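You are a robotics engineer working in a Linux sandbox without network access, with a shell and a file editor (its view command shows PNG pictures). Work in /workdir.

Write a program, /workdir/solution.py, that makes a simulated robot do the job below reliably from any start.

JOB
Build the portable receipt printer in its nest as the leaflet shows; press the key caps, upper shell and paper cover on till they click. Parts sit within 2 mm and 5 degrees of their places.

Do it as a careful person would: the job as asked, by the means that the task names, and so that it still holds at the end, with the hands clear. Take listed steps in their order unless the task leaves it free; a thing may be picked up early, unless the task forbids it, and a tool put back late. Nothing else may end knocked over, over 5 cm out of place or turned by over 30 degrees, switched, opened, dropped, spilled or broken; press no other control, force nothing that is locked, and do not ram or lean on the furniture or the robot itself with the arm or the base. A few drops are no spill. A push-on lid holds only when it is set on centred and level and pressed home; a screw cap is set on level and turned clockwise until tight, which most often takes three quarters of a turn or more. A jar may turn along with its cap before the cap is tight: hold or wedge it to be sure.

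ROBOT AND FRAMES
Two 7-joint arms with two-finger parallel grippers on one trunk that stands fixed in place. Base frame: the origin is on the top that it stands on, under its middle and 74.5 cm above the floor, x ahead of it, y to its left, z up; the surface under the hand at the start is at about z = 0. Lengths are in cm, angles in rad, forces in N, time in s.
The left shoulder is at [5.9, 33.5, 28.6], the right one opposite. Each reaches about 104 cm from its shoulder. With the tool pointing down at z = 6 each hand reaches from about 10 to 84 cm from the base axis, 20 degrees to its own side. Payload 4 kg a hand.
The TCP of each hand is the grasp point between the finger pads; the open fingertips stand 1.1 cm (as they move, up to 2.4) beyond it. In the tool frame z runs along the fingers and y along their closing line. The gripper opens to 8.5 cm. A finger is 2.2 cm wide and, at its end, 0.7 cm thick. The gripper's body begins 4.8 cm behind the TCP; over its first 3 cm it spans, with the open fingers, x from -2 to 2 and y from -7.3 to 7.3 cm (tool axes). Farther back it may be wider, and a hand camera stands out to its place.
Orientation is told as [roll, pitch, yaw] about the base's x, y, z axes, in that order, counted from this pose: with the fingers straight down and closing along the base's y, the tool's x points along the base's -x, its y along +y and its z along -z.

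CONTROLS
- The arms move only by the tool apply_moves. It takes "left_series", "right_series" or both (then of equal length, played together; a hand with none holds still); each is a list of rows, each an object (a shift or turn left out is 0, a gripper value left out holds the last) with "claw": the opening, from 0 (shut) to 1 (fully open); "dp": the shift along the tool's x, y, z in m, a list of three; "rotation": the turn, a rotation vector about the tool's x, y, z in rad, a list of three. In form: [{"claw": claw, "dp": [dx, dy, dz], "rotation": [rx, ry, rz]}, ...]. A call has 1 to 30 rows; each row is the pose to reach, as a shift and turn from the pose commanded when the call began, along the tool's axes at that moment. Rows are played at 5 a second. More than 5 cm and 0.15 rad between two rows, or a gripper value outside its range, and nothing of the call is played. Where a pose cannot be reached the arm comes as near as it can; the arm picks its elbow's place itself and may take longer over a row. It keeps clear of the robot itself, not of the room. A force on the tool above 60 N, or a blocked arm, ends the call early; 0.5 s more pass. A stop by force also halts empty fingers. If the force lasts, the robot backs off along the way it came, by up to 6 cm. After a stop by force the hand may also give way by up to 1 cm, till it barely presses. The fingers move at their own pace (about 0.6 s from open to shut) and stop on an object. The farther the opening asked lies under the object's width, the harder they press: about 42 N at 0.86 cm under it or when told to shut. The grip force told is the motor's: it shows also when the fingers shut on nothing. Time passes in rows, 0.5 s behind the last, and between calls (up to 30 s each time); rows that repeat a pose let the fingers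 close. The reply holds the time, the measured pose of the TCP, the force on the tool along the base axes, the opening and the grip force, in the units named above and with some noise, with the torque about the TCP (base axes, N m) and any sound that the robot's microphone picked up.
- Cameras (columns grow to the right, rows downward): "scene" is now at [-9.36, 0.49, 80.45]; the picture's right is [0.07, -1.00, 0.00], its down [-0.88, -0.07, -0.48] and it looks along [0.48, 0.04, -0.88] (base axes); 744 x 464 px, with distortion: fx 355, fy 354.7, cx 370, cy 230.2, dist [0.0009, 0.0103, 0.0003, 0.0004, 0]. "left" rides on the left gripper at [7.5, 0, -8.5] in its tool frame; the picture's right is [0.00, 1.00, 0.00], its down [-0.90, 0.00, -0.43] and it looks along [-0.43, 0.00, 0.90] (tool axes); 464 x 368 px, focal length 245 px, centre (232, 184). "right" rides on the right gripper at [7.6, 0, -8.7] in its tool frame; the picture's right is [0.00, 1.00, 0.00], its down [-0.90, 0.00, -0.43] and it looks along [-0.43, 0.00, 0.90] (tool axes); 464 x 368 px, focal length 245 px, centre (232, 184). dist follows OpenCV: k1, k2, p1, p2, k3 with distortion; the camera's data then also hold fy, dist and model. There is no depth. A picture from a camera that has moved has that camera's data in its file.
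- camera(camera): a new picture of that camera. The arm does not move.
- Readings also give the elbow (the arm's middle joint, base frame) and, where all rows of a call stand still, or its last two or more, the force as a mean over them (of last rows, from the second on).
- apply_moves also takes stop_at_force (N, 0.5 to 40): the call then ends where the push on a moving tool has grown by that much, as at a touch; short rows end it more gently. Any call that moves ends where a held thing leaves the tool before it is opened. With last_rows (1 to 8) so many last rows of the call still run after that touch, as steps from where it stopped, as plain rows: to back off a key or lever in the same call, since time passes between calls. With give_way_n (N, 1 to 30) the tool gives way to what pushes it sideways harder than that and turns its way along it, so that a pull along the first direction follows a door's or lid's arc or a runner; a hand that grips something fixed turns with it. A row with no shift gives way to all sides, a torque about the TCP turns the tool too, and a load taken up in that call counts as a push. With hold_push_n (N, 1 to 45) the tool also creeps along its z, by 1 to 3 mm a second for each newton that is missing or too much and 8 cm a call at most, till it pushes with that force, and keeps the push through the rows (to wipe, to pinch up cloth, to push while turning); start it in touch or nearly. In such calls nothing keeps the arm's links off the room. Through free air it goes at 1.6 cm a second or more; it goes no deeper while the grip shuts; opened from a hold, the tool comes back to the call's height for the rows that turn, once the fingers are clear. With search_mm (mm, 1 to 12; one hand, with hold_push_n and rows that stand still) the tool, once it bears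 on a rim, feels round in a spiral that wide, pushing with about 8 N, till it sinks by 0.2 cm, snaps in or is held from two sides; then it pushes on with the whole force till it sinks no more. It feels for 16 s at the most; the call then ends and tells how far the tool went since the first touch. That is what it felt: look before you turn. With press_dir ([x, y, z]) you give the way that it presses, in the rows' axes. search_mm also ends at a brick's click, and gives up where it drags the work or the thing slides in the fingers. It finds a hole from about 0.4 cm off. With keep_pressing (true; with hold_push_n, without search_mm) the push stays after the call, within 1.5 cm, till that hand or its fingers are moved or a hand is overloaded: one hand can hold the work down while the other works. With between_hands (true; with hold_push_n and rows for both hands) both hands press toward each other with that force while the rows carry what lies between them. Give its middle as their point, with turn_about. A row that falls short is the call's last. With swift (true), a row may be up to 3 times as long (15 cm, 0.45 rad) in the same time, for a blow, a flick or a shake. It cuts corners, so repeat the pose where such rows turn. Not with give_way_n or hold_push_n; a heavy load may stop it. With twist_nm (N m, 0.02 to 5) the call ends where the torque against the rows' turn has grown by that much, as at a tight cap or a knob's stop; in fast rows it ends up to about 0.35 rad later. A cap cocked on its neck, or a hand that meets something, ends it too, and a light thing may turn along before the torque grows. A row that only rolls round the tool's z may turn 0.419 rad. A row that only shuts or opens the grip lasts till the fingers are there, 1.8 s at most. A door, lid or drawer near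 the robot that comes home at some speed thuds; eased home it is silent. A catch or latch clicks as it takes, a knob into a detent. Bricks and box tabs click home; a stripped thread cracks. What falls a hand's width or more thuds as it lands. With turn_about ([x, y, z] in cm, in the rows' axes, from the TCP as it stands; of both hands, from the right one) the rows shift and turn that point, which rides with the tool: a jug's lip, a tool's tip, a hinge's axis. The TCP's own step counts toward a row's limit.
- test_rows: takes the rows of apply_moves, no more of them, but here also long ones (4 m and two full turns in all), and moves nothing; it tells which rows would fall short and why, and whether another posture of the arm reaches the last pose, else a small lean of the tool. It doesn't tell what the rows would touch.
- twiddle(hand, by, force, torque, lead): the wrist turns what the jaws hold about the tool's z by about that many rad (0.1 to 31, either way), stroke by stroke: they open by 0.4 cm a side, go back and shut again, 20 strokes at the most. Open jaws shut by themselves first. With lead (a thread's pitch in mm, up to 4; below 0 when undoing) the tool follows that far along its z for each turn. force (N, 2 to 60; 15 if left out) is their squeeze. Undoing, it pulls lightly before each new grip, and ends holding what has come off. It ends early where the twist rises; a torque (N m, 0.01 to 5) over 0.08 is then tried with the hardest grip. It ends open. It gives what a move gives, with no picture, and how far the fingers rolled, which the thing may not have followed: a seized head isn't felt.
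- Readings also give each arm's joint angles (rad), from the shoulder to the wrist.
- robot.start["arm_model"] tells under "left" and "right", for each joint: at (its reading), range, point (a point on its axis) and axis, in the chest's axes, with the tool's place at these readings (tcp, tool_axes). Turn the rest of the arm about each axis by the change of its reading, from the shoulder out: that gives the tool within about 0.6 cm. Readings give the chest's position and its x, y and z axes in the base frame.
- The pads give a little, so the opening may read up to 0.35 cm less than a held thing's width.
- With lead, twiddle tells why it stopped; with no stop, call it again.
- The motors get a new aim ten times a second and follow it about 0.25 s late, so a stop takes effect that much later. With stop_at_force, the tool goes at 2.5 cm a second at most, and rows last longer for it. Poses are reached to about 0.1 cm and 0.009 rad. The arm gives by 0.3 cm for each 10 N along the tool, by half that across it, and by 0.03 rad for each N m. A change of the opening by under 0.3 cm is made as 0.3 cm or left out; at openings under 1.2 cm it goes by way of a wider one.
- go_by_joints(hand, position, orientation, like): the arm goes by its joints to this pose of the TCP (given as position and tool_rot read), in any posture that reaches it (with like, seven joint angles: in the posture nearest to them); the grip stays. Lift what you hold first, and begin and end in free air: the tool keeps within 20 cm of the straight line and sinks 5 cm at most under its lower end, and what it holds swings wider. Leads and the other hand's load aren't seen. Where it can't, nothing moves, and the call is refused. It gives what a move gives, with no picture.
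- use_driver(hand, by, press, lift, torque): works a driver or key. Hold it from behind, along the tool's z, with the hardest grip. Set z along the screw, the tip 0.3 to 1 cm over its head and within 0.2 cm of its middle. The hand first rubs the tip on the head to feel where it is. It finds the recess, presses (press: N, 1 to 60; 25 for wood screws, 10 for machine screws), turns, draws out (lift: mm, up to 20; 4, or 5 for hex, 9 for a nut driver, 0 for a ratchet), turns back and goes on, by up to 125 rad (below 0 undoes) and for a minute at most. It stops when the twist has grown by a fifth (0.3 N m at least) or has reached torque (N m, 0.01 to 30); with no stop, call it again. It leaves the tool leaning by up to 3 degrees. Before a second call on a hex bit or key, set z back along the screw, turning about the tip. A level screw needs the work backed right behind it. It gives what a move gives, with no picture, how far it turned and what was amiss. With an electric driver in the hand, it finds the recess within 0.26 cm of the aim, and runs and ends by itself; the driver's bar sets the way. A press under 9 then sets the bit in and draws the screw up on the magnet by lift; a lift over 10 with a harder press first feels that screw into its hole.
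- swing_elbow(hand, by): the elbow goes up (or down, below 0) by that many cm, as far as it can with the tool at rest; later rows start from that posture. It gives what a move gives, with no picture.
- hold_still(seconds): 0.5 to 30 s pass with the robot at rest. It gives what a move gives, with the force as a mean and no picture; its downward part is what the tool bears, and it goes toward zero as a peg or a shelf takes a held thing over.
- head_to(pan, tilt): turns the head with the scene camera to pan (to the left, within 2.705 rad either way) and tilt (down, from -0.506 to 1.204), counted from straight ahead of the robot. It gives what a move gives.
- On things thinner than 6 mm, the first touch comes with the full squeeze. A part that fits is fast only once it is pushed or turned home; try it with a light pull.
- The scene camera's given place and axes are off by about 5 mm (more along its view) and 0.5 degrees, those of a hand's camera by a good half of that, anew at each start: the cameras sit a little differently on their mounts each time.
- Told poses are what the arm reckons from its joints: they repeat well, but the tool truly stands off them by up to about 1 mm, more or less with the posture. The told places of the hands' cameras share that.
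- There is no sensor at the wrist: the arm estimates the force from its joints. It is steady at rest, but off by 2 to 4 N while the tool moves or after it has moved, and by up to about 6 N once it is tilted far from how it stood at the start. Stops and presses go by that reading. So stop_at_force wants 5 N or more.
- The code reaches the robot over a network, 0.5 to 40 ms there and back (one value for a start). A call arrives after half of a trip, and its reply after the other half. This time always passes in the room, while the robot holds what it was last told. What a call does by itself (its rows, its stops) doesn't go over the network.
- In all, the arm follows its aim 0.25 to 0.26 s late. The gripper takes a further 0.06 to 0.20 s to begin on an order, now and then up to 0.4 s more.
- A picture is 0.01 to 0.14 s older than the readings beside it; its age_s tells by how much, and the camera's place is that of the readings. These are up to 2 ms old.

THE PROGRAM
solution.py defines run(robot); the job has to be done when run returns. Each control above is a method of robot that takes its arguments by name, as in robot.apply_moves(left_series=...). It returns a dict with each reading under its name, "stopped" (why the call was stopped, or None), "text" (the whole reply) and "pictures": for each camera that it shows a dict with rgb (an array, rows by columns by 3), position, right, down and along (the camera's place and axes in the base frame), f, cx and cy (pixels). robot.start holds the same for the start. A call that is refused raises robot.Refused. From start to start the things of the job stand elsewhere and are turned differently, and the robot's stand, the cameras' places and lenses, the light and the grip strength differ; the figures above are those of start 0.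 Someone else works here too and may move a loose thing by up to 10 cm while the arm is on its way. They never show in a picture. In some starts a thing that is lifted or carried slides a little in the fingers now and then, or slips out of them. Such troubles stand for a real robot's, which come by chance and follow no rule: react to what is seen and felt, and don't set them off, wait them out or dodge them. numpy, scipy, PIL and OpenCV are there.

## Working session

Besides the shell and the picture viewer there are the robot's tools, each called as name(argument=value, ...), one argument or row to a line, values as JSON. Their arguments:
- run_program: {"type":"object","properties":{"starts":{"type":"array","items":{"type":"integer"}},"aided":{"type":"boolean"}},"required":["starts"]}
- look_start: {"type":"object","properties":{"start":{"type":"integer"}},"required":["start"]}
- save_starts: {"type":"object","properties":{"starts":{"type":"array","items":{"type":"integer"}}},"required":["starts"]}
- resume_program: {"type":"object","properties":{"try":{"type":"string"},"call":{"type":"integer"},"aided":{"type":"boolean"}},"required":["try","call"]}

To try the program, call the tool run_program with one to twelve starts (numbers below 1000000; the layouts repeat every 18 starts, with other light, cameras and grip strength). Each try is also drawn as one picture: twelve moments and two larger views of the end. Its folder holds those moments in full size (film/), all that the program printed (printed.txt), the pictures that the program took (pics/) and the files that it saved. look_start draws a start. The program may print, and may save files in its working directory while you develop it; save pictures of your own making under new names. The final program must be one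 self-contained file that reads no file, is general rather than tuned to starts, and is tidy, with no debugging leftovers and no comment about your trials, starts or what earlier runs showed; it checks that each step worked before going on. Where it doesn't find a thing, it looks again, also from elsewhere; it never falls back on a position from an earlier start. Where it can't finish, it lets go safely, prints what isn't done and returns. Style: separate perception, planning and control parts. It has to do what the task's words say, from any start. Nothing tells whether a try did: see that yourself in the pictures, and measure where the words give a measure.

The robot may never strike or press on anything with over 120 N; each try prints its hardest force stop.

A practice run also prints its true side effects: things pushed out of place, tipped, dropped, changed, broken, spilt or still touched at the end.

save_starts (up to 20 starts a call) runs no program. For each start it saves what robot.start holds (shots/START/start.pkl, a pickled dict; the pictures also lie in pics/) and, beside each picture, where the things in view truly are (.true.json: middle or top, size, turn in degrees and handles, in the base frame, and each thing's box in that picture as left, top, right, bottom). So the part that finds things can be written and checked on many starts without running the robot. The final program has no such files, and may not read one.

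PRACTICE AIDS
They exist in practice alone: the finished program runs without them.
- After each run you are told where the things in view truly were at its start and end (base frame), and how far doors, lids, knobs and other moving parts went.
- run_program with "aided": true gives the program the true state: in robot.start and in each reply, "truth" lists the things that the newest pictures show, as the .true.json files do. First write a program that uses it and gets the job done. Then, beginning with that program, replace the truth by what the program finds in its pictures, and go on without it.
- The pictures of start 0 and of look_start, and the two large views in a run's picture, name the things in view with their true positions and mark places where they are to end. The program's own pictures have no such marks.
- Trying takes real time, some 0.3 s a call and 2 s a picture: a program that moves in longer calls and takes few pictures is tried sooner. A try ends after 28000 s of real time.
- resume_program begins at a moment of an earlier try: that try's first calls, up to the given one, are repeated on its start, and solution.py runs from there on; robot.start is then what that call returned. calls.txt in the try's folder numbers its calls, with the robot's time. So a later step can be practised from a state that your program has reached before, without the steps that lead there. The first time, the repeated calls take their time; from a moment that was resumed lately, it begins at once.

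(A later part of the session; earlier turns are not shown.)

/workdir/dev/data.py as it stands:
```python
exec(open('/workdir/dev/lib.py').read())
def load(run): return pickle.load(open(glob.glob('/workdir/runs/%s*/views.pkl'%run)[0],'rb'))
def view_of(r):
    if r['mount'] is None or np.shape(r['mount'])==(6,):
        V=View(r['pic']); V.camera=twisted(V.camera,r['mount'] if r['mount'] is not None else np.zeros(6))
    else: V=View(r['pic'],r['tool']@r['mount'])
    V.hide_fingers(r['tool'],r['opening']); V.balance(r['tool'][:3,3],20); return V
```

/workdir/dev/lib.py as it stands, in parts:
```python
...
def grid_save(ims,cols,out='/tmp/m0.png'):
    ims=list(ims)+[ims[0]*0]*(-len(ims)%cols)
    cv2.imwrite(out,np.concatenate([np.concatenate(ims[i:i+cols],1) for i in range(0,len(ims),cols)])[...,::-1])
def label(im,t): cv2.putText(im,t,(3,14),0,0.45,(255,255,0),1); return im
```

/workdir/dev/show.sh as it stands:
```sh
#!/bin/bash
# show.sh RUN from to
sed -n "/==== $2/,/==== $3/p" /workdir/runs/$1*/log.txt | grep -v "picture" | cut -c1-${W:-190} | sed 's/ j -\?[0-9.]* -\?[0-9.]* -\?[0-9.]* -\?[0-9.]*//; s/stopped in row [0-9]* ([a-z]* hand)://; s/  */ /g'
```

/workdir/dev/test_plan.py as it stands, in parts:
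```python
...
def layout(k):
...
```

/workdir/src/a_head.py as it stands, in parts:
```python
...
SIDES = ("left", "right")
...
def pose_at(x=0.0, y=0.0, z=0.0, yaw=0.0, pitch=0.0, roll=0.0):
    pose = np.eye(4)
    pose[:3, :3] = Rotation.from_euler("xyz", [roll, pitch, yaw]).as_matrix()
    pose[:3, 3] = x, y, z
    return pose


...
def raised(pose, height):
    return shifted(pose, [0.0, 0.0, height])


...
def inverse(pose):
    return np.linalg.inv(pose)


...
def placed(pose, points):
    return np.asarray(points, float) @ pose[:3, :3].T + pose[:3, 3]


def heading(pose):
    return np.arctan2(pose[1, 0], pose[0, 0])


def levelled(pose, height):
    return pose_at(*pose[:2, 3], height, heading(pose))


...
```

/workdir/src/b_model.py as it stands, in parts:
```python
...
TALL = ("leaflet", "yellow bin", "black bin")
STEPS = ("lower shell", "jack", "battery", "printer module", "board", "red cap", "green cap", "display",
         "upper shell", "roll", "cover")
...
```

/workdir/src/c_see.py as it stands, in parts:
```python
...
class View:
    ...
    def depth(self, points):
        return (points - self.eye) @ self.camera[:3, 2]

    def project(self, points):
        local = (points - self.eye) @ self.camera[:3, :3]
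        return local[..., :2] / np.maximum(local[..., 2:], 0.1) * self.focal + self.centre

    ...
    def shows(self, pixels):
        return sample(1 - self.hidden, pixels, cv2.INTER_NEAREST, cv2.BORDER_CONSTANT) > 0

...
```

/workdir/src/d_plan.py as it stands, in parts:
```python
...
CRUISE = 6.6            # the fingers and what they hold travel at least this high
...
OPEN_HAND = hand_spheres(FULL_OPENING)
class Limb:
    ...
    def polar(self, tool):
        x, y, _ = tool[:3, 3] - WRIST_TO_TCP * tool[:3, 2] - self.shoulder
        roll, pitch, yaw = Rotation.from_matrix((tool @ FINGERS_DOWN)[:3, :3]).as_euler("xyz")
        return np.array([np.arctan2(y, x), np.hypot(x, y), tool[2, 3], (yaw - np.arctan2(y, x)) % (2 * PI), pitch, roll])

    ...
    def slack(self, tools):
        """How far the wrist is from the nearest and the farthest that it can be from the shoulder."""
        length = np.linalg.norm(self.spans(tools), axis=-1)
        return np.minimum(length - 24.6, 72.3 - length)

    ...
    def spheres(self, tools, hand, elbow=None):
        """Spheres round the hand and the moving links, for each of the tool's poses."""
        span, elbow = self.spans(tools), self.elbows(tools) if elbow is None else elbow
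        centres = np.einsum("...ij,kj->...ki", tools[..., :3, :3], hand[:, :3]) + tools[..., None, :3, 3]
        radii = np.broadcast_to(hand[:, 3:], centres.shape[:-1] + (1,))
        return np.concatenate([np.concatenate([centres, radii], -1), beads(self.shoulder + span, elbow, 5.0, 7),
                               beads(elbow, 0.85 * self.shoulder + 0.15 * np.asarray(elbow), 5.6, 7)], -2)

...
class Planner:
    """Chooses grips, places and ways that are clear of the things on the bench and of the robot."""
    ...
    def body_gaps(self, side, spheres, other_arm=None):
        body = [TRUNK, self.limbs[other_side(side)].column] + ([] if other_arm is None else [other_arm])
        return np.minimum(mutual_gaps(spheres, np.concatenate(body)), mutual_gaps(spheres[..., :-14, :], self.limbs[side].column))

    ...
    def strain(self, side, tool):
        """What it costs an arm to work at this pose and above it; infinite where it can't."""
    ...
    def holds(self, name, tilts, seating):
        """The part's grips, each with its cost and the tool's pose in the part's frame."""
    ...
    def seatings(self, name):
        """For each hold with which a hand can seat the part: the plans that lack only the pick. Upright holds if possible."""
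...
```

View /workdir/runs/022_start167/film.png

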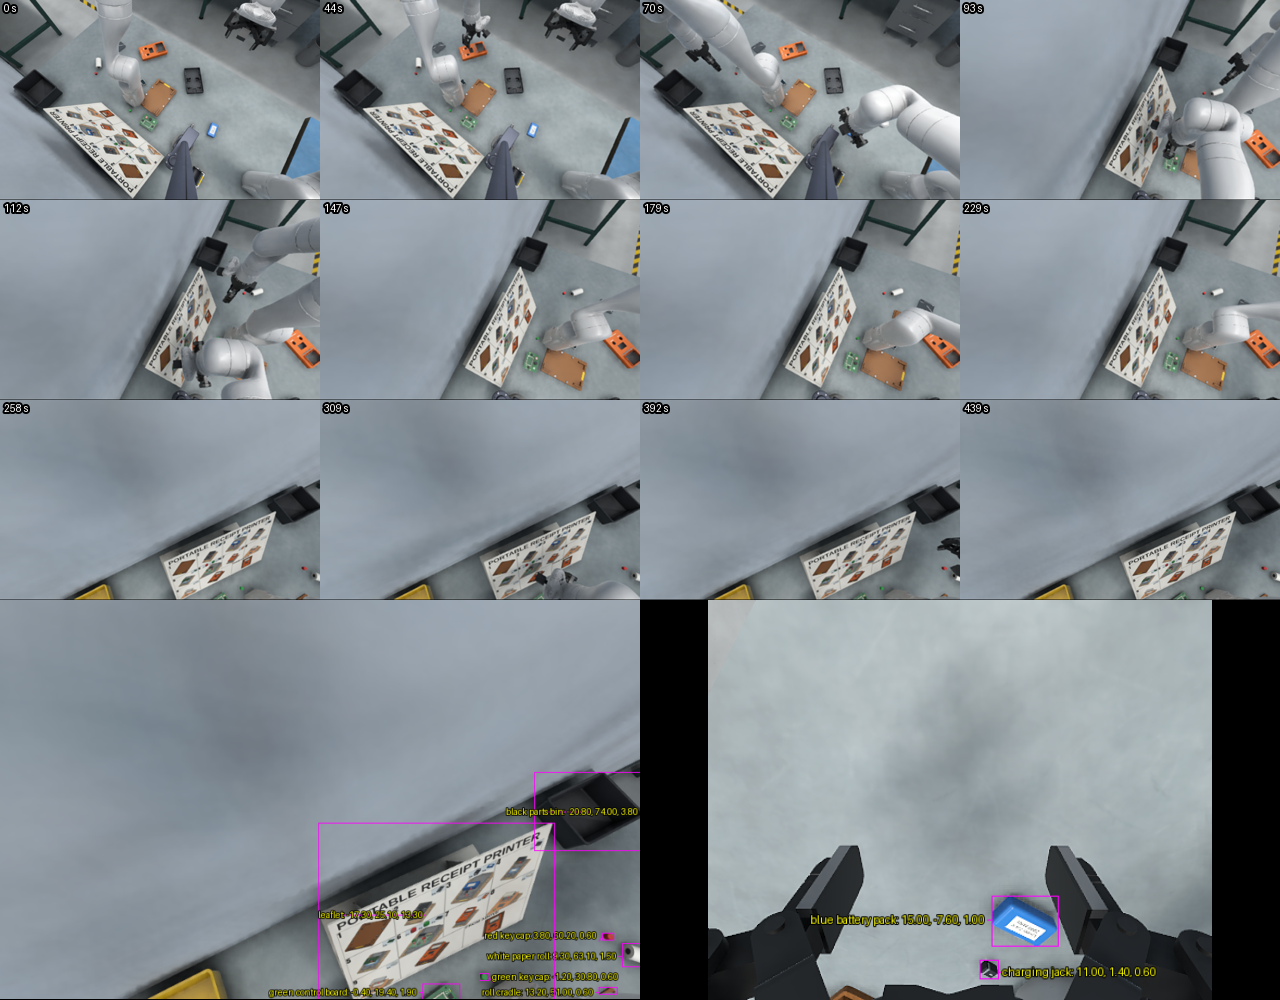

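```bash
cd /workdir; W=200 dev/show.sh 022_start167 "jack" battery | head -20; cat > /tmp/t1.py <<'E'
exec(open('/workdir/dev/data.py').read())
ST=pickle.load(open('/workdir/runs/022_start167/state_199.pkl','rb'))
th=ST['things']; P=Planner(ST['start'],th)
for n,p in th.items(): print(n,p[:3,3],np.degrees(heading(p)).round())
t=time.time(); se=P.seatings('jack'); print([(p[0].side,round(p[0].cost,1)) for p in se])
for side,(cost,grip,hold) in product(SIDES,P.holds('jack',(0,.25,-.25,.5,-.5,.8,-.8),False)):
    tool=th['jack']@hold; limb=P.limbs[side]
    sp=limb.spheres(np.array([tool,raised(tool,CRUISE)]),OPEN_HAND)
    print(side,grip.width,round(cost,1),P.body_gaps(side,sp).round(1),limb.slack(tool).round(1),limb.polar(tool),P.strain(side,tool))
E
python3 /tmp/t1.py
```

```text
==== jack at call 199
next_part jack
approach jack 
 TROUBLE in approach no hand can get at the jack
free_hands 
next_part jack
approach jack 
 TROUBLE in approach no hand can get at the jack
free_hands 
next_part jack
approach jack 
 TROUBLE in approach no hand can get at the jack
free_hands 
next_part jack
approach jack 
 TROUBLE in approach no hand can get at the jack
free_hands 
next_part jack
approach jack 
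 TROUBLE in approach no hand can get at the jack
nest [13.181 24.005 -0.   ] 90.0
leaflet [-8.303 24.879 -0.011] 90.0
black bin [-20.848  73.655   0.013] -90.0
upper shell [34.668 43.829  0.   ] -124.0
board [-0.396 19.34   1.403] 95.0
battery [15.058 -7.611  0.002] 10.0
roll [ 9.357 63.099  0.001] 46.0
printer module [ -7.199 -11.601   0.   ] -178.0
red cap [ 3.937 60.264 -0.001] 0.0
green cap [-1.202 30.834 -0.   ] -0.0
display [15.126 35.472  0.   ] 75.0
board rest [-0.396 19.34   0.   ] 95.0
jack [11.027  1.391 -0.001] -175.0
cover [24.824 62.179  0.004] -7.0
lower shell [13.237 23.984  0.8  ] 90.0
[('right', np.float64(5.2)), ('right', np.float64(2.7))]
left 1.3 0.0 [-0.3  3.1] 7.9 [-1.4   32.014  2.946  4.629  0.     0.   ] inf
left 1.3 1.2 [-3.   2.2] 8.1 [-1.657 32.394  2.871  4.886  0.25   0.   ] inf
left 1.3 1.2 [2.5 3.6] 9.4 [-1.153 33.72   2.871  4.383 -0.25   0.   ] 0.6892139192150197
left 1.3 2.5 [-5.2 -3.8] 10.0 [-1.879 34.588  2.73   5.109  0.5    0.   ] inf
left 1.3 2.5 [5.2 3.9] 12.4 [-0.953 36.962  2.73   4.183 -0.5    0.   ] 0.2965768998946701
left 1.3 4.0 [-6.5 -5.2] 14.0 [-2.071 38.364  2.558  5.301  0.8    0.   ] inf
left 1.3 4.0 [6.9 4.3] 17.2 [-0.788 41.545  2.558  4.017 -0.8    0.   ] 0.3342284506733601
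left 1.3 0.0 [-2.7  1.5] 7.9 [-1.4   32.014  2.946  1.488 -0.    -0.   ] inf
left 1.3 1.2 [-0.7  3.6] 9.4 [-1.153 33.72   2.871  1.241  0.25  -0.   ] inf
left 1.3 1.2 [-4.5 -2. ] 8.1 [-1.657 32.394  2.871  1.745 -0.25  -0.   ] inf
left 1.3 2.5 [2.1 3.9] 12.4 [-0.953 36.962  2.73   1.041  0.5   -0.   ] 1.0061487359964403
left 1.3 2.5 [-5.6 -4.9] 10.0 [-1.879 34.588  2.73   1.967 -0.5   -0.   ] inf
left 1.3 4.0 [5.5 4.3] 17.2 [-0.788 41.545  2.558  0.876  0.8   -0.   ] 0.3342284506733601
left 1.3 4.0 [-6.5 -5.2] 14.0 [-2.071 38.364  2.558  2.16  -0.8   -0.   ] inf
left 2.2 0.5 [-4.1 -3. ] 7.8 [-1.414 31.98   2.691  3.073  0.    -0.   ] inf
left 2.2 1.8 [-2.5 -2.5] -0.5 [-1.39  23.746  2.689  3.049  0.25  -0.   ] inf
left 2.2 1.8 [-3.8 -3.2] 15.8 [-1.428 40.226  2.689  3.087 -0.25  -0.   ] inf
left 2.2 3.0 [-0.7 -2.2] -8.5 [-1.345 16.048  2.725  3.004  0.5   -0.   ] inf
left 2.2 3.0 [-2.1 -3. ] 23.4 [-1.437 47.964  2.725  3.096 -0.5   -0.   ] inf
left 2.2 4.5 [-0.3 -1.9] -15.2 [-1.213  8.251  2.555  2.871  0.8   -0.   ] inf
left 2.2 4.5 [-0.7 -2.8] 16.2 [-1.443 55.902  2.555  3.102 -0.8   -0.   ] inf
left 2.2 0.5 [-4.1 -3. ] 7.8 [-1.414 31.98   2.691  6.214 -0.     0.   ] inf
left 2.2 1.8 [-3.8 -3.2] 15.8 [-1.428 40.226  2.689  6.228  0.25   0.   ] inf
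left 2.2 1.8 [-2.5 -2.5] -0.5 [-1.39  23.746  2.689  6.19  -0.25   0.   ] inf
left 2.2 3.0 [-2.1 -3. ] 23.4 [-1.437 47.964  2.725  6.237  0.5    0.   ] inf
left 2.2 3.0 [-0.7 -2.2] -8.5 [-1.345 16.048  2.725  6.146 -0.5    0.   ] inf
left 2.2 4.5 [-0.7 -2.8] 16.2 [-1.443 55.902  2.555  6.244  0.8    0.   ] inf
left 2.2 4.5 [-0.3 -1.9] -15.2 [-1.213  8.251  2.555  6.013 -0.8    0.   ] inf
right 1.3 0.0 [-0.3  3.1] 10.7 [ 1.414 34.883  2.946  1.816  0.     0.   ] inf
right 1.3 1.2 [-3.   2.2] 9.5 [ 1.653 33.839  2.871  1.577  0.25   0.   ] inf
right 1.3 1.2 [2.5 3.6] 13.4 [ 1.2   37.75   2.871  2.03  -0.25   0.   ] 0.7212205847691926
right 1.3 2.5 [-5.2 -3.8] 10.1 [ 1.878 34.668  2.73   1.352  0.5    0.   ] inf
right 1.3 2.5 [5.2 3.9] 17.2 [ 1.033 41.766  2.73   2.197 -0.5    0.   ] 0.3349851448060397
right 1.3 4.0 [-6.5 -5.2] 12.9 [ 2.088 37.213  2.558  1.142  0.8    0.   ] inf
right 1.3 4.0 [6.9 4.3] 22.5 [ 0.895 46.868  2.558  2.335 -0.8    0.   ] 0.376603701921844
right 1.3 0.0 [-2.7  1.5] 10.7 [ 1.414 34.883  2.946  4.958 -0.    -0.   ] inf
right 1.3 1.2 [-0.7  3.6] 13.4 [ 1.2   37.75   2.871  5.172  0.25  -0.   ] inf
right 1.3 1.2 [-4.5 -2. ] 9.5 [ 1.653 33.839  2.871  4.719 -0.25  -0.   ] inf
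right 1.3 2.5 [2.1 3.9] 17.2 [ 1.033 41.766  2.73   5.339  0.5   -0.   ] 1.0445569809078097
right 1.3 2.5 [-5.6 -4.9] 10.1 [ 1.878 34.668  2.73   4.493 -0.5   -0.   ] inf
right 1.3 4.0 [5.5 4.3] 22.5 [ 0.895 46.868  2.558  5.476  0.8   -0.   ] 0.37660370192184395
right 1.3 4.0 [-6.5 -5.2] 12.9 [ 2.088 37.213  2.558  4.283 -0.8   -0.   ] inf
right 2.2 0.5 [-4.1 -3. ] 10.6 [ 1.426 34.776  2.691  0.233  0.    -0.   ] inf
right 2.2 1.8 [-2.5 -2.5] 18.5 [ 1.471 42.857  2.689  0.188  0.25  -0.   ] inf
right 2.2 1.8 [-3.8 -3.2] 2.5 [ 1.355 26.806  2.689  0.304 -0.25  -0.   ] inf
right 2.2 3.0 [-0.7 -2.2] 21.8 [ 1.499 50.488  2.725  0.16   0.5   -0.   ] inf
right 2.2 3.0 [-2.1 -3. ] -5.0 [ 1.236 19.551  2.725  0.423 -0.5   -0.   ] inf
right 2.2 4.5 [-1.6 -2.5] 13.8 [ 1.521 58.346  2.555  0.138  0.8   -0.   ] inf
right 2.2 4.5 [-0.7 -2.8] -11.1 [ 0.977 12.73   2.555  0.682 -0.8   -0.   ] inf
right 2.2 0.5 [-4.1 -3. ] 10.6 [ 1.426 34.776  2.691  3.374 -0.     0.   ] inf
right 2.2 1.8 [-3.8 -3.2] 2.5 [ 1.355 26.806  2.689  3.445  0.25   0.   ] inf
right 2.2 1.8 [-2.5 -2.5] 18.5 [ 1.471 42.857  2.689  3.33  -0.25   0.   ] inf
right 2.2 3.0 [-2.1 -3. ] -5.0 [ 1.236 19.551  2.725  3.564  0.5    0.   ] inf
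right 2.2 3.0 [-0.7 -2.2] 21.8 [ 1.499 50.488  2.725  3.301 -0.5    0.   ] inf
right 2.2 4.5 [-0.7 -2.8] -11.1 [ 0.977 12.73   2.555  3.823  0.8    0.   ] inf
right 2.2 4.5 [-1.6 -2.5] 13.8 [ 1.521 58.346  2.555  3.279 -0.8    0.   ] inf
```

```bash
cd /workdir; cat > /tmp/t2.py <<'E'
exec(open('/workdir/dev/test_plan.py').read().split("if __name__")[0])
pts=[]
for k in range(18):
    S,th=layout(k)
    L=levelled(th['leaflet'],0) if 'leaflet' in th else th['nest']@pose_at(0,21.5)
    out=[]
    for n,p in th.items():
        q=placed(inverse(L),p[:3,3])
        if n in STEPS or n=='cradle':
            pts.append(q)
            if q[1]>-3: out.append('%s %s'%(n,q[:2].round(0)))
    print(k,'nest',placed(inverse(L),th['nest'][:3,3])[:2].round(0),[placed(inverse(L),th[b][:3,3])[:2].round(0).tolist() for b in TALL[1:] if b in th],out)
pts=np.array(pts); print(pts.min(0),pts.max(0))
E
python3 /tmp/t2.py; cat dev/rep.py; cat dev/test_near.sh dev/test_far.sh; ls dev; grep -c "view_of\|look_round" runs/022_*/log.txt
```

```text
0 nest [ -2. -21.] [[49.0, 14.0]] ['printer module [-29.  -0.]']
1 nest [ -1. -22.] [[-53.0, 11.0], [49.0, 13.0]] ['printer module [-28.  -0.]']
2 nest [  1. -22.] [[51.0, 13.0]] ['red cap [30.  7.]']
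3 nest [  7. -21.] [[-45.0, 12.0], [57.0, 14.0]] []
4 nest [  3. -21.] [[52.0, 14.0]] []
5 nest [  0. -22.] [] ['printer module [-35.  -1.]']
6 nest [ -2. -20.] [[50.0, 11.0]] []
7 nest [ -2. -20.] [[-55.0, 13.0]] []
8 nest [ -1. -21.] [[-52.0, 15.0]] ['display [25.  6.]']
9 nest [  1. -21.] [[-51.0, 15.0]] []
10 nest [ -2. -22.] [] []
11 nest [  1. -22.] [[-52.0, 12.0]] ['display [25. -2.]']
12 nest [ -3. -21.] [[-53.0, 14.0]] ['jack [-34.   1.]']
13 nest [  2. -19.] [[-51.0, 12.0]] ['printer module [-33.   1.]', 'display [29. -3.]']
14 nest [ -2. -21.] [[-56.0, 11.0]] []
15 nest [  6. -23.] [[-45.0, 12.0]] []
16 nest [ -1. -20.] [[-53.0, 12.0], [49.0, 14.0]] []
17 nest [  0. -21.] [] []
[-40.84  -50.585  -0.104] [40.785  7.415  1.4  ]
class Ed:
    def __init__(s,p): s.p='/workdir/src/'+p; s.s=open(s.p).read()
    def __call__(s,a,b):
        assert s.s.count(a)==1,(s.s.count(a),a)
        s.s=s.s.replace(a,b); open(s.p,'w').write(s.s); return s
    def between(s,a,b,new):
        i=s.s.index(a); j=s.s.index(b,i) if b else len(s.s); s.s=s.s[:i]+new+s.s[j:]; open(s.p,'w').write(s.s); return s
cd /workdir; export OMP_NUM_THREADS=1 OPENBLAS_NUM_THREADS=1
python3 dev/test_near.py 0 "$@" & python3 dev/test_near.py 1 "$@"; wait
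python3 - <<'F'
import pickle,numpy as np
o=pickle.load(open('/tmp/near0.pkl','rb'))+pickle.load(open('/tmp/near1.pkl','rb'))
for n in sorted({x[0] for x in o}):
    r=[x for x in o if x[0]==n]; e=np.array([np.linalg.norm(x[3]) for x in r]); a=np.abs([x[4] for x in r]); q=np.array([x[5] for x in r]); sc=np.array([x[6] for x in r]); ok=(e<0.15)&(a<4)
    print('%-14s n%d bad %d  err med %.3f max %.3f ang med %.2f max %.1f q min %.2f med %.2f sc min %.2f med %.2f t %.1f'%(n,len(r),(~ok).sum(),np.median(e[ok]),e[ok].max(),np.median(a[ok]),a[ok].max(),q[ok].min(),np.median(q[ok]),sc[ok].min(),np.median(sc[ok]),np.mean([x[7] for x in r])))
    for x,k in list(zip(r,ok)):
        if not k: print('      ',x[1][-2:],x[2],x[3].round(2),'%.1f q%.2f s%.2f'%x[4:7])
F
cd /workdir; export OMP_NUM_THREADS=1 OPENBLAS_NUM_THREADS=1
python3 dev/test_far.py ${A:-0 2 4 6 8 10 12 14 16 36 38 40 42 44 46 48 50 52 61} & python3 dev/test_far.py ${B:-1 3 5 7 9 11 13 15 17 37 39 41 43 45 47 49 51 53 59}; wait; echo
python3 - <<'F'
exec(open('/workdir/dev/lib.py').read())
o=pickle.load(open('/tmp/far0.pkl','rb'))+pickle.load(open('/tmp/far1.pkl','rb'))
for n in SEARCH_ORDER:
    sh=SHAPES[n]; good=[]; bad=[]; second=[]; A=[]; D=[]
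    for k,m,t,f in o:
        if m!=n: continue
        if t is None:
            if n=='nest': good.append(f[0][0]); second+=[x[0] for x in f[1:2]]; D.append(0); A.append(0)
            elif f and f[0][0]>0.2 and 'bin' not in n: bad.append('%d:absent(%.2f)'%(k,f[0][0]))
            continue
        d=[np.linalg.norm((placed(p,sh.middle)-placed(t,sh.middle))[:2]) for _,p in f]; hit=[j for j,x in enumerate(d) if x<2.5]
        if hit and hit[0]==0:
            good.append(f[0][0]); second+=[x[0] for x in f[1:2]]; D.append(d[0]); a=abs(np.degrees(wrapped((heading(f[0][1])-heading(t))*sh.fold)/max(1,sh.fold))); A.append(a)
        else: bad.append('%d:%s(%s)'%(k,hit[0] if hit else '-',' '.join('%.2f'%x[0] for x in f[:1+(hit[0] if hit else 0)])))
    print('%-14s ok %d sc %.2f/%.2f 2nd max %.2f d %.1f/%.1f ang>15: %d'%(n,len(good),min(good),np.median(good),max(second,default=0),np.median(D),max(D),sum(a>15 for a in A)),*bad)
print([(k,np.round(f[0][1][:2,3],1).tolist(),round(np.degrees(heading(f[0][1])))) for k,m,t,f in sorted(o,key=first) if m=='nest' and k<18])
F
ba.py
bal.py
base.py
bundle.pkl
bundle.py
cal17.pkl
cfg.py
cmp.py
crops.py
data.py
flat.py
kin0.py
lib.py
mk.sh
mot0.py
names.py
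p_probe.py
p_track.py
picfile.py
pics.py
rect.py
rep.py
sheet.py
show.sh
stats_spot.py
sum.sh
tail.py
test_far.py
test_far.sh
test_near.py
test_near.sh
test_plan.py
tomo.py
track.py
truthviews.py
why.py
zoom.py
runs/022_start165/log.txt:8
runs/022_start167/log.txt:44
runs/022_start169/log.txt:65
runs/022_start170/log.txt:9
runs/022_start171/log.txt:8
runs/022_start172/log.txt:11
runs/022_start174/log.txt:30
runs/022_start175/log.txt:11
runs/022_start176/log.txt:8
runs/022_start178/log.txt:6
```

```bash
cd /workdir; W=210 dev/show.sh 022_start165 "printer module" board | cut -c1-210 | head -70
```

```text
==== printer module at call 117
next_part printer module
approach printer module 
park right 
 [119] 216.3 r n9 [38.05, -32.89, 12.99] yaw 1.00 F [0.0, 1.3, -0.4] o 8.48 
 [121] 222.9 l n30 [41.37, 32.68, 9.02] yaw -2.12 F [-0.5, 0.3, 0.0] o 8.53 
 best printer module q0.77 n58 [41.74 33.36 0.01] vs truth [-0.08 0.04 -0.02] -0.3
 best printer module q0.79 n58 [41.74 33.36 0.01] vs truth [-0.08 0.04 -0.02] -0.2
 fit printer module q0.79 n58 [-0.01 0.03 0.01] [ 0. 0. -0.2] vs truth [-0.08 0.04 -0.02] -0.2 | guess [-0.07 0.07 -0.03] -0.0
take printer module left cost 0.7 grip [0. 0.6 2.35 0. 7.1 ] open 8.5 tilt 0.00 final True
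 [123] 225.8 l n4 [41.4, 32.76, 6.44] yaw -2.12 F [-0.2, 0.3, -0.9] o 8.53 
 fit printer module q0.73 n60 [-0.01 0.04 0. ] [ 0. -0. -0.4] vs truth [-0.09 -0. -0.02] -0.6 | guess [-0.08 0.04 -0.02] -0.2
 [125] 227.4 l n5 stop_=8 [41.4, 32.76, 3.98] yaw -2.12 F [-0.2, 0.3, 1.4] o 8.53 
 [126] 228.6 l n2 [41.4, 32.75, 4.01] yaw -2.12 F [-0.1, 0.1, 1.7] o 7.07 
 [127] 230.1 l n5 [41.41, 32.76, 10.66] yaw -2.12 F [-1.0, 1.2, -1.3] o 7.07 
insert printer module left cost 0.7 grip [0. 0.6 2.35 0. 7.1 ] open 8.5 tilt 0.00 final True
 [129] 232.8 l n10 [27.54, -3.84, 10.64] yaw -3.14 F [-0.3, 1.0, 0.1] o 7.07 
 fit printer module q0.63 n58 [ 0.02 -0.08 -0.14] [-1.7 0. 0. ] vs truth [-0.05 0.08 0.07] 0.1 tilt 1 | guess [-0.09 0.06 0.21] 0.1 tilt 1
 fit nest q0.70 n67 [ 0.14 -0.05 0.01] [ 0. -0.1 -0.1] | guess 
 fit lower shell q0.68 n27 [-0.03 -0.01 0. ] [ 0. -0. -0.] vs truth [-0.05 0.1 -0.26] 0.1 | guess [-0.04 0.07 -0.26] 0.2
 [131] 235.2 l n6 [30.31, -3.87, 7.16] yaw -3.14 F [-0.8, 0.6, -0.2] o 7.07 
 [132] 238.5 l n15 stop_=6 [30.34, -3.99, 5.35] yaw -3.14 F [-0.5, 0.5, 1.9] o 7.07 FORCE 
 [133] 255.6 l n2 hold_=8 press=[-0.0019999986666669333, -0.0, 0.9999980000006667] searc=3 [30.4, -3.85, 5.32] yaw -3.12 F [-2.4, -2.7, 6.8] o 7.07 the left tool went since the first touch:
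 lowered False [ 0.1 -0.07 -0.28] [ 0. 0.4 -1.1]
 [134] 257.1 l n5 [30.43, -3.61, 10.18] yaw -3.13 F [-0.4, -0.4, 0.1] o 7.07 
 [136] 258.1 l n2 [27.59, -3.85, 10.64] yaw -3.14 F [0.0, 0.4, -1.2] o 7.07 
 fit printer module q0.62 n57 [ 0.03 -0.08 -0.14] [-1.7 0. 0.1] vs truth [-0.01 0.08 0.07] 0.1 | guess [-0.05 0.05 0.21] -0.0
 fit nest q0.59 n67 [-0.01 0. 0. ] [ 0. -0. -0.] | guess 
 fit lower shell q0.65 n27 [-0.04 -0.01 0. ] [0. 0. 0.] vs truth [-0.05 0.02 -0.26] 0.1 | guess [-0.04 -0.02 -0.26] 0.1
 [138] 260.8 l n6 [30.37, -3.89, 7.1] yaw -3.14 F [-0.7, -0.4, 1.1] o 7.07 
 [139] 263.9 l n15 stop_=6 [30.29, -3.91, 5.32] yaw -3.14 F [0.1, 1.9, 1.6] o 7.07 FORCE 
 [140] 281.1 l n2 hold_=8 press=[0.0029999955000020243, 0.0029999820000323994, 0.9999910000269999] searc=3 [30.54, -3.95, 5.33] yaw 3.13 F [-2.4, 3.2, 9.1] o 7.07 the left tool went since t
 lowered False [ 0.24 0.04 -0.29] [0.4 0.4 0.8]
 [141] 282.6 l n5 [30.42, -3.95, 10.17] yaw 3.13 F [-0.2, 0.3, -0.5] o 7.07 
 TROUBLE in insert the printer module does not go into its place
free_hands 
 [142] 283.7 l n3 [30.56, -4.0, 13.21] yaw 3.13 F [0.7, 1.2, 0.1] o 7.07 
set_down left
 [144] 286.8 l n8 [32.17, 22.59, 10.71] yaw -2.35 F [-0.3, 0.0, -0.7] o 7.07 
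 [145] 288.5 l n6 [32.23, 22.62, 5.18] yaw -2.35 F [-0.1, 0.3, 0.7] o 7.07 
 [146] 290.0 l n8 stop_=6 [32.3, 22.6, 4.55] yaw -2.35 F [-1.0, 2.7, 1.2] o 7.07 FORCE 
 [147] 292.1 l n6 [32.26, 22.63, 9.0] yaw -2.35 F [-0.3, 0.7, 0.0] o 8.48 
next_part printer module
approach printer module 
 [149] 293.2 l n2 [32.25, 22.63, 8.99] yaw -2.35 F [-0.4, 0.6, 0.1] o 8.48 
 best printer module q0.85 n58 [32.74 23.09 0.03] vs truth [-0.08 -0.03 -0.01] 0.1
 best printer module q0.85 n58 [32.74 23.09 0.03] vs truth [-0.08 -0.03 -0.01] 0.1
 fit printer module q0.85 n58 [0.01 0.02 0.03] [ 0. -0. 0.1] vs truth [-0.08 -0.03 -0.01] 0.1 | guess [-0.06 -0.02 -0.04] 0.0
take printer module left cost 0.6 grip [0. 0.6 2.35 0. 7.1 ] open 8.5 tilt 0.00 final True
 [151] 296.0 l n4 [32.31, 22.68, 6.47] yaw -2.35 F [-0.5, 0.0, -0.4] o 8.48 
 fit printer module q0.67 n60 [0.01 0. 0.01] [0. 0. 0.2] vs truth [-0.09 -0.03 0. ] 0.3 | guess [-0.08 -0.03 -0.01] 0.1
 [153] 297.7 l n5 stop_=8 [32.29, 22.66, 4.0] yaw -2.35 F [-0.5, 1.3, 0.6] o 8.48 
 [154] 299.0 l n2 [32.29, 22.66, 4.03] yaw -2.36 F [-1.1, 0.0, 0.0] o 7.07 
 [155] 300.8 l n6 [32.29, 22.67, 10.62] yaw -2.36 F [0.5, 1.0, -1.5] o 7.07 
insert printer module left cost 0.6 grip [0. 0.6 2.35 0. 7.1 ] open 8.5 tilt 0.00 final True
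 [157] 303.1 l n8 [27.67, -3.89, 10.56] yaw -3.14 F [-0.3, 0.7, -0.3] o 7.07 
 fit printer module q0.68 n55 [ 0.03 -0.1 0.13] [-1.3 -0.1 0.1] vs truth [0.04 0.03 0.05] 0.3 | guess [-0.03 0. -0.08] 0.2
 fit nest q0.71 n69 [0.01 0.02 0.01] [ 0. -0.1 -0.2] | guess 
 fit lower shell q0.65 n27 [-0.03 -0.01 0. ] [ 0. -0. -0.1] vs truth [-0.03 0.1 -0.26] -0.1 | guess [-0.02 0.07 -0.26] -0.1
 [159] 305.6 l n6 [30.45, -3.94, 7.19] yaw -3.14 F [0.5, 1.1, -0.2] o 7.07 
 [160] 309.1 l n15 stop_=6 [30.45, -3.94, 5.06] yaw -3.14 F [-1.0, 0.9, 1.6] o 7.07 FORCE 
 lowered True [ 0.05 0. -0.02] [-0.1 -0.1 -0.3]
 [161] 311.2 l n6 [30.37, -3.98, 8.99] yaw 3.14 F [0.0, 1.6, 0.7] o 8.48 
 fit nest q0.78 n237 [-0.01 0.02 0.03] [ 0.1 -0.1 -0. ] | guess 
 fit printer module q0.78 n51 [-0.01 -0.05 0.07] [-0.1 0. -0.3] vs truth [-0.04 0.05 -0.03] -0.4 | guess [-0.09 0.06 -0.1 ] -0.1
 confirmed printer module True [-0.01 -0.05 0. ] [-0. -0. -0.3]
==== board at call 162
```

```bash
cd /workdir; cat > /tmp/t3.py <<'E'
exec(open('/workdir/dev/data.py').read())
R=load('022_start169'); ims=[]
for i,r in enumerate(R):
    t=[t for t in (r['truth'] or []) if t['name']=='charging jack']
    if t and t[0].get('tilt',0)>30:
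        t=t[0]; V=view_of(r); c=np.array(t['centre']); 
        if len(ims)==0: print(t)
        if V.depth(c)<26 and V.shows(V.project(c[None]))[0] and len(ims)<8:
            u,w=V.project(c); k=300/(5*V.focal[0]/V.depth(c)); M=np.array([[k,0,150-k*u],[0,k,150-k*w]])
            ims.append(label(cv2.warpAffine((255*(V.rgb/255)**0.7).astype(np.uint8),M,(300,300),flags=cv2.INTER_CUBIC),'#%d d%.0f'%(i,V.depth(c))))
grid_save(ims,4)
for t in R[-1]['truth']: print(t)
E
python3 /tmp/t3.py
```

```text
{'name': 'charging jack', 'centre': [20.7, 11.0, 2.0], 'size': [2.2, 1.3, 1.1], 'yaw': -137.0, 'tilt': 91, 'foot_top_z': [1.1, 3.0]}
{'name': 'grey lower shell', 'centre': [23.2, 6.5, 2.2], 'size': [8.8, 15.0, 2.8], 'yaw': -135.0, 'tilt': 0, 'foot_top_z': [0.8, 3.6]}
{'name': 'blue battery pack', 'centre': [52.2, 19.8, 1.0], 'size': [6.7, 3.7, 1.9], 'yaw': 43.0, 'tilt': 0, 'foot_top_z': [0.0, 1.9]}
{'name': 'charging jack', 'centre': [20.7, 11.0, 2.0], 'size': [2.2, 1.3, 1.1], 'yaw': -137.0, 'tilt': 91, 'foot_top_z': [1.1, 3.0]}
{'name': 'yellow-labelled printer module', 'centre': [45.9, 30.7, 1.6], 'size': [7.1, 5.6, 3.2], 'yaw': 142.0, 'tilt': 0, 'foot_top_z': [0.0, 3.2]}
{'name': 'green control board', 'centre': [42.0, 7.1, 1.9], 'size': [7.6, 6.0, 1.1], 'yaw': -133.0, 'tilt': 0, 'foot_top_z': [1.4, 2.5]}
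{'name': 'display module', 'centre': [10.5, 2.7, 0.6], 'size': [3.4, 2.0, 1.2], 'yaw': -133.0, 'tilt': 0, 'foot_top_z': [0.0, 1.2]}
{'name': 'white paper roll', 'centre': [4.8, 8.5, 1.5], 'size': [5.7, 3.0, 3.0], 'yaw': 133.0, 'tilt': 0, 'foot_top_z': [0.0, 3.0]}
{'name': 'green key cap', 'centre': [14.4, -12.8, 0.6], 'size': [1.3, 1.3, 1.2], 'yaw': 156.0, 'tilt': 0, 'foot_top_z': [0.0, 1.3]}
{'name': 'red key cap', 'centre': [30.1, -0.9, 0.6], 'size': [1.3, 1.3, 1.2], 'yaw': -135.0, 'tilt': 0, 'foot_top_z': [0.0, 1.3]}
{'name': 'orange upper shell', 'centre': [-12.7, -7.4, 1.3], 'size': [8.8, 15.0, 2.6], 'yaw': 64.0, 'tilt': 0, 'foot_top_z': [0.0, 2.6]}
{'name': 'smoked paper cover', 'centre': [15.8, -5.0, 0.6], 'size': [7.0, 5.2, 1.2], 'yaw': -45.0, 'tilt': 0, 'foot_top_z': [0.0, 1.2]}
{'name': 'roll cradle', 'centre': [4.1, -12.6, 0.6], 'size': [5.0, 4.0, 1.1], 'yaw': -135.0, 'tilt': 0, 'foot_top_z': [0.0, 1.1]}
```

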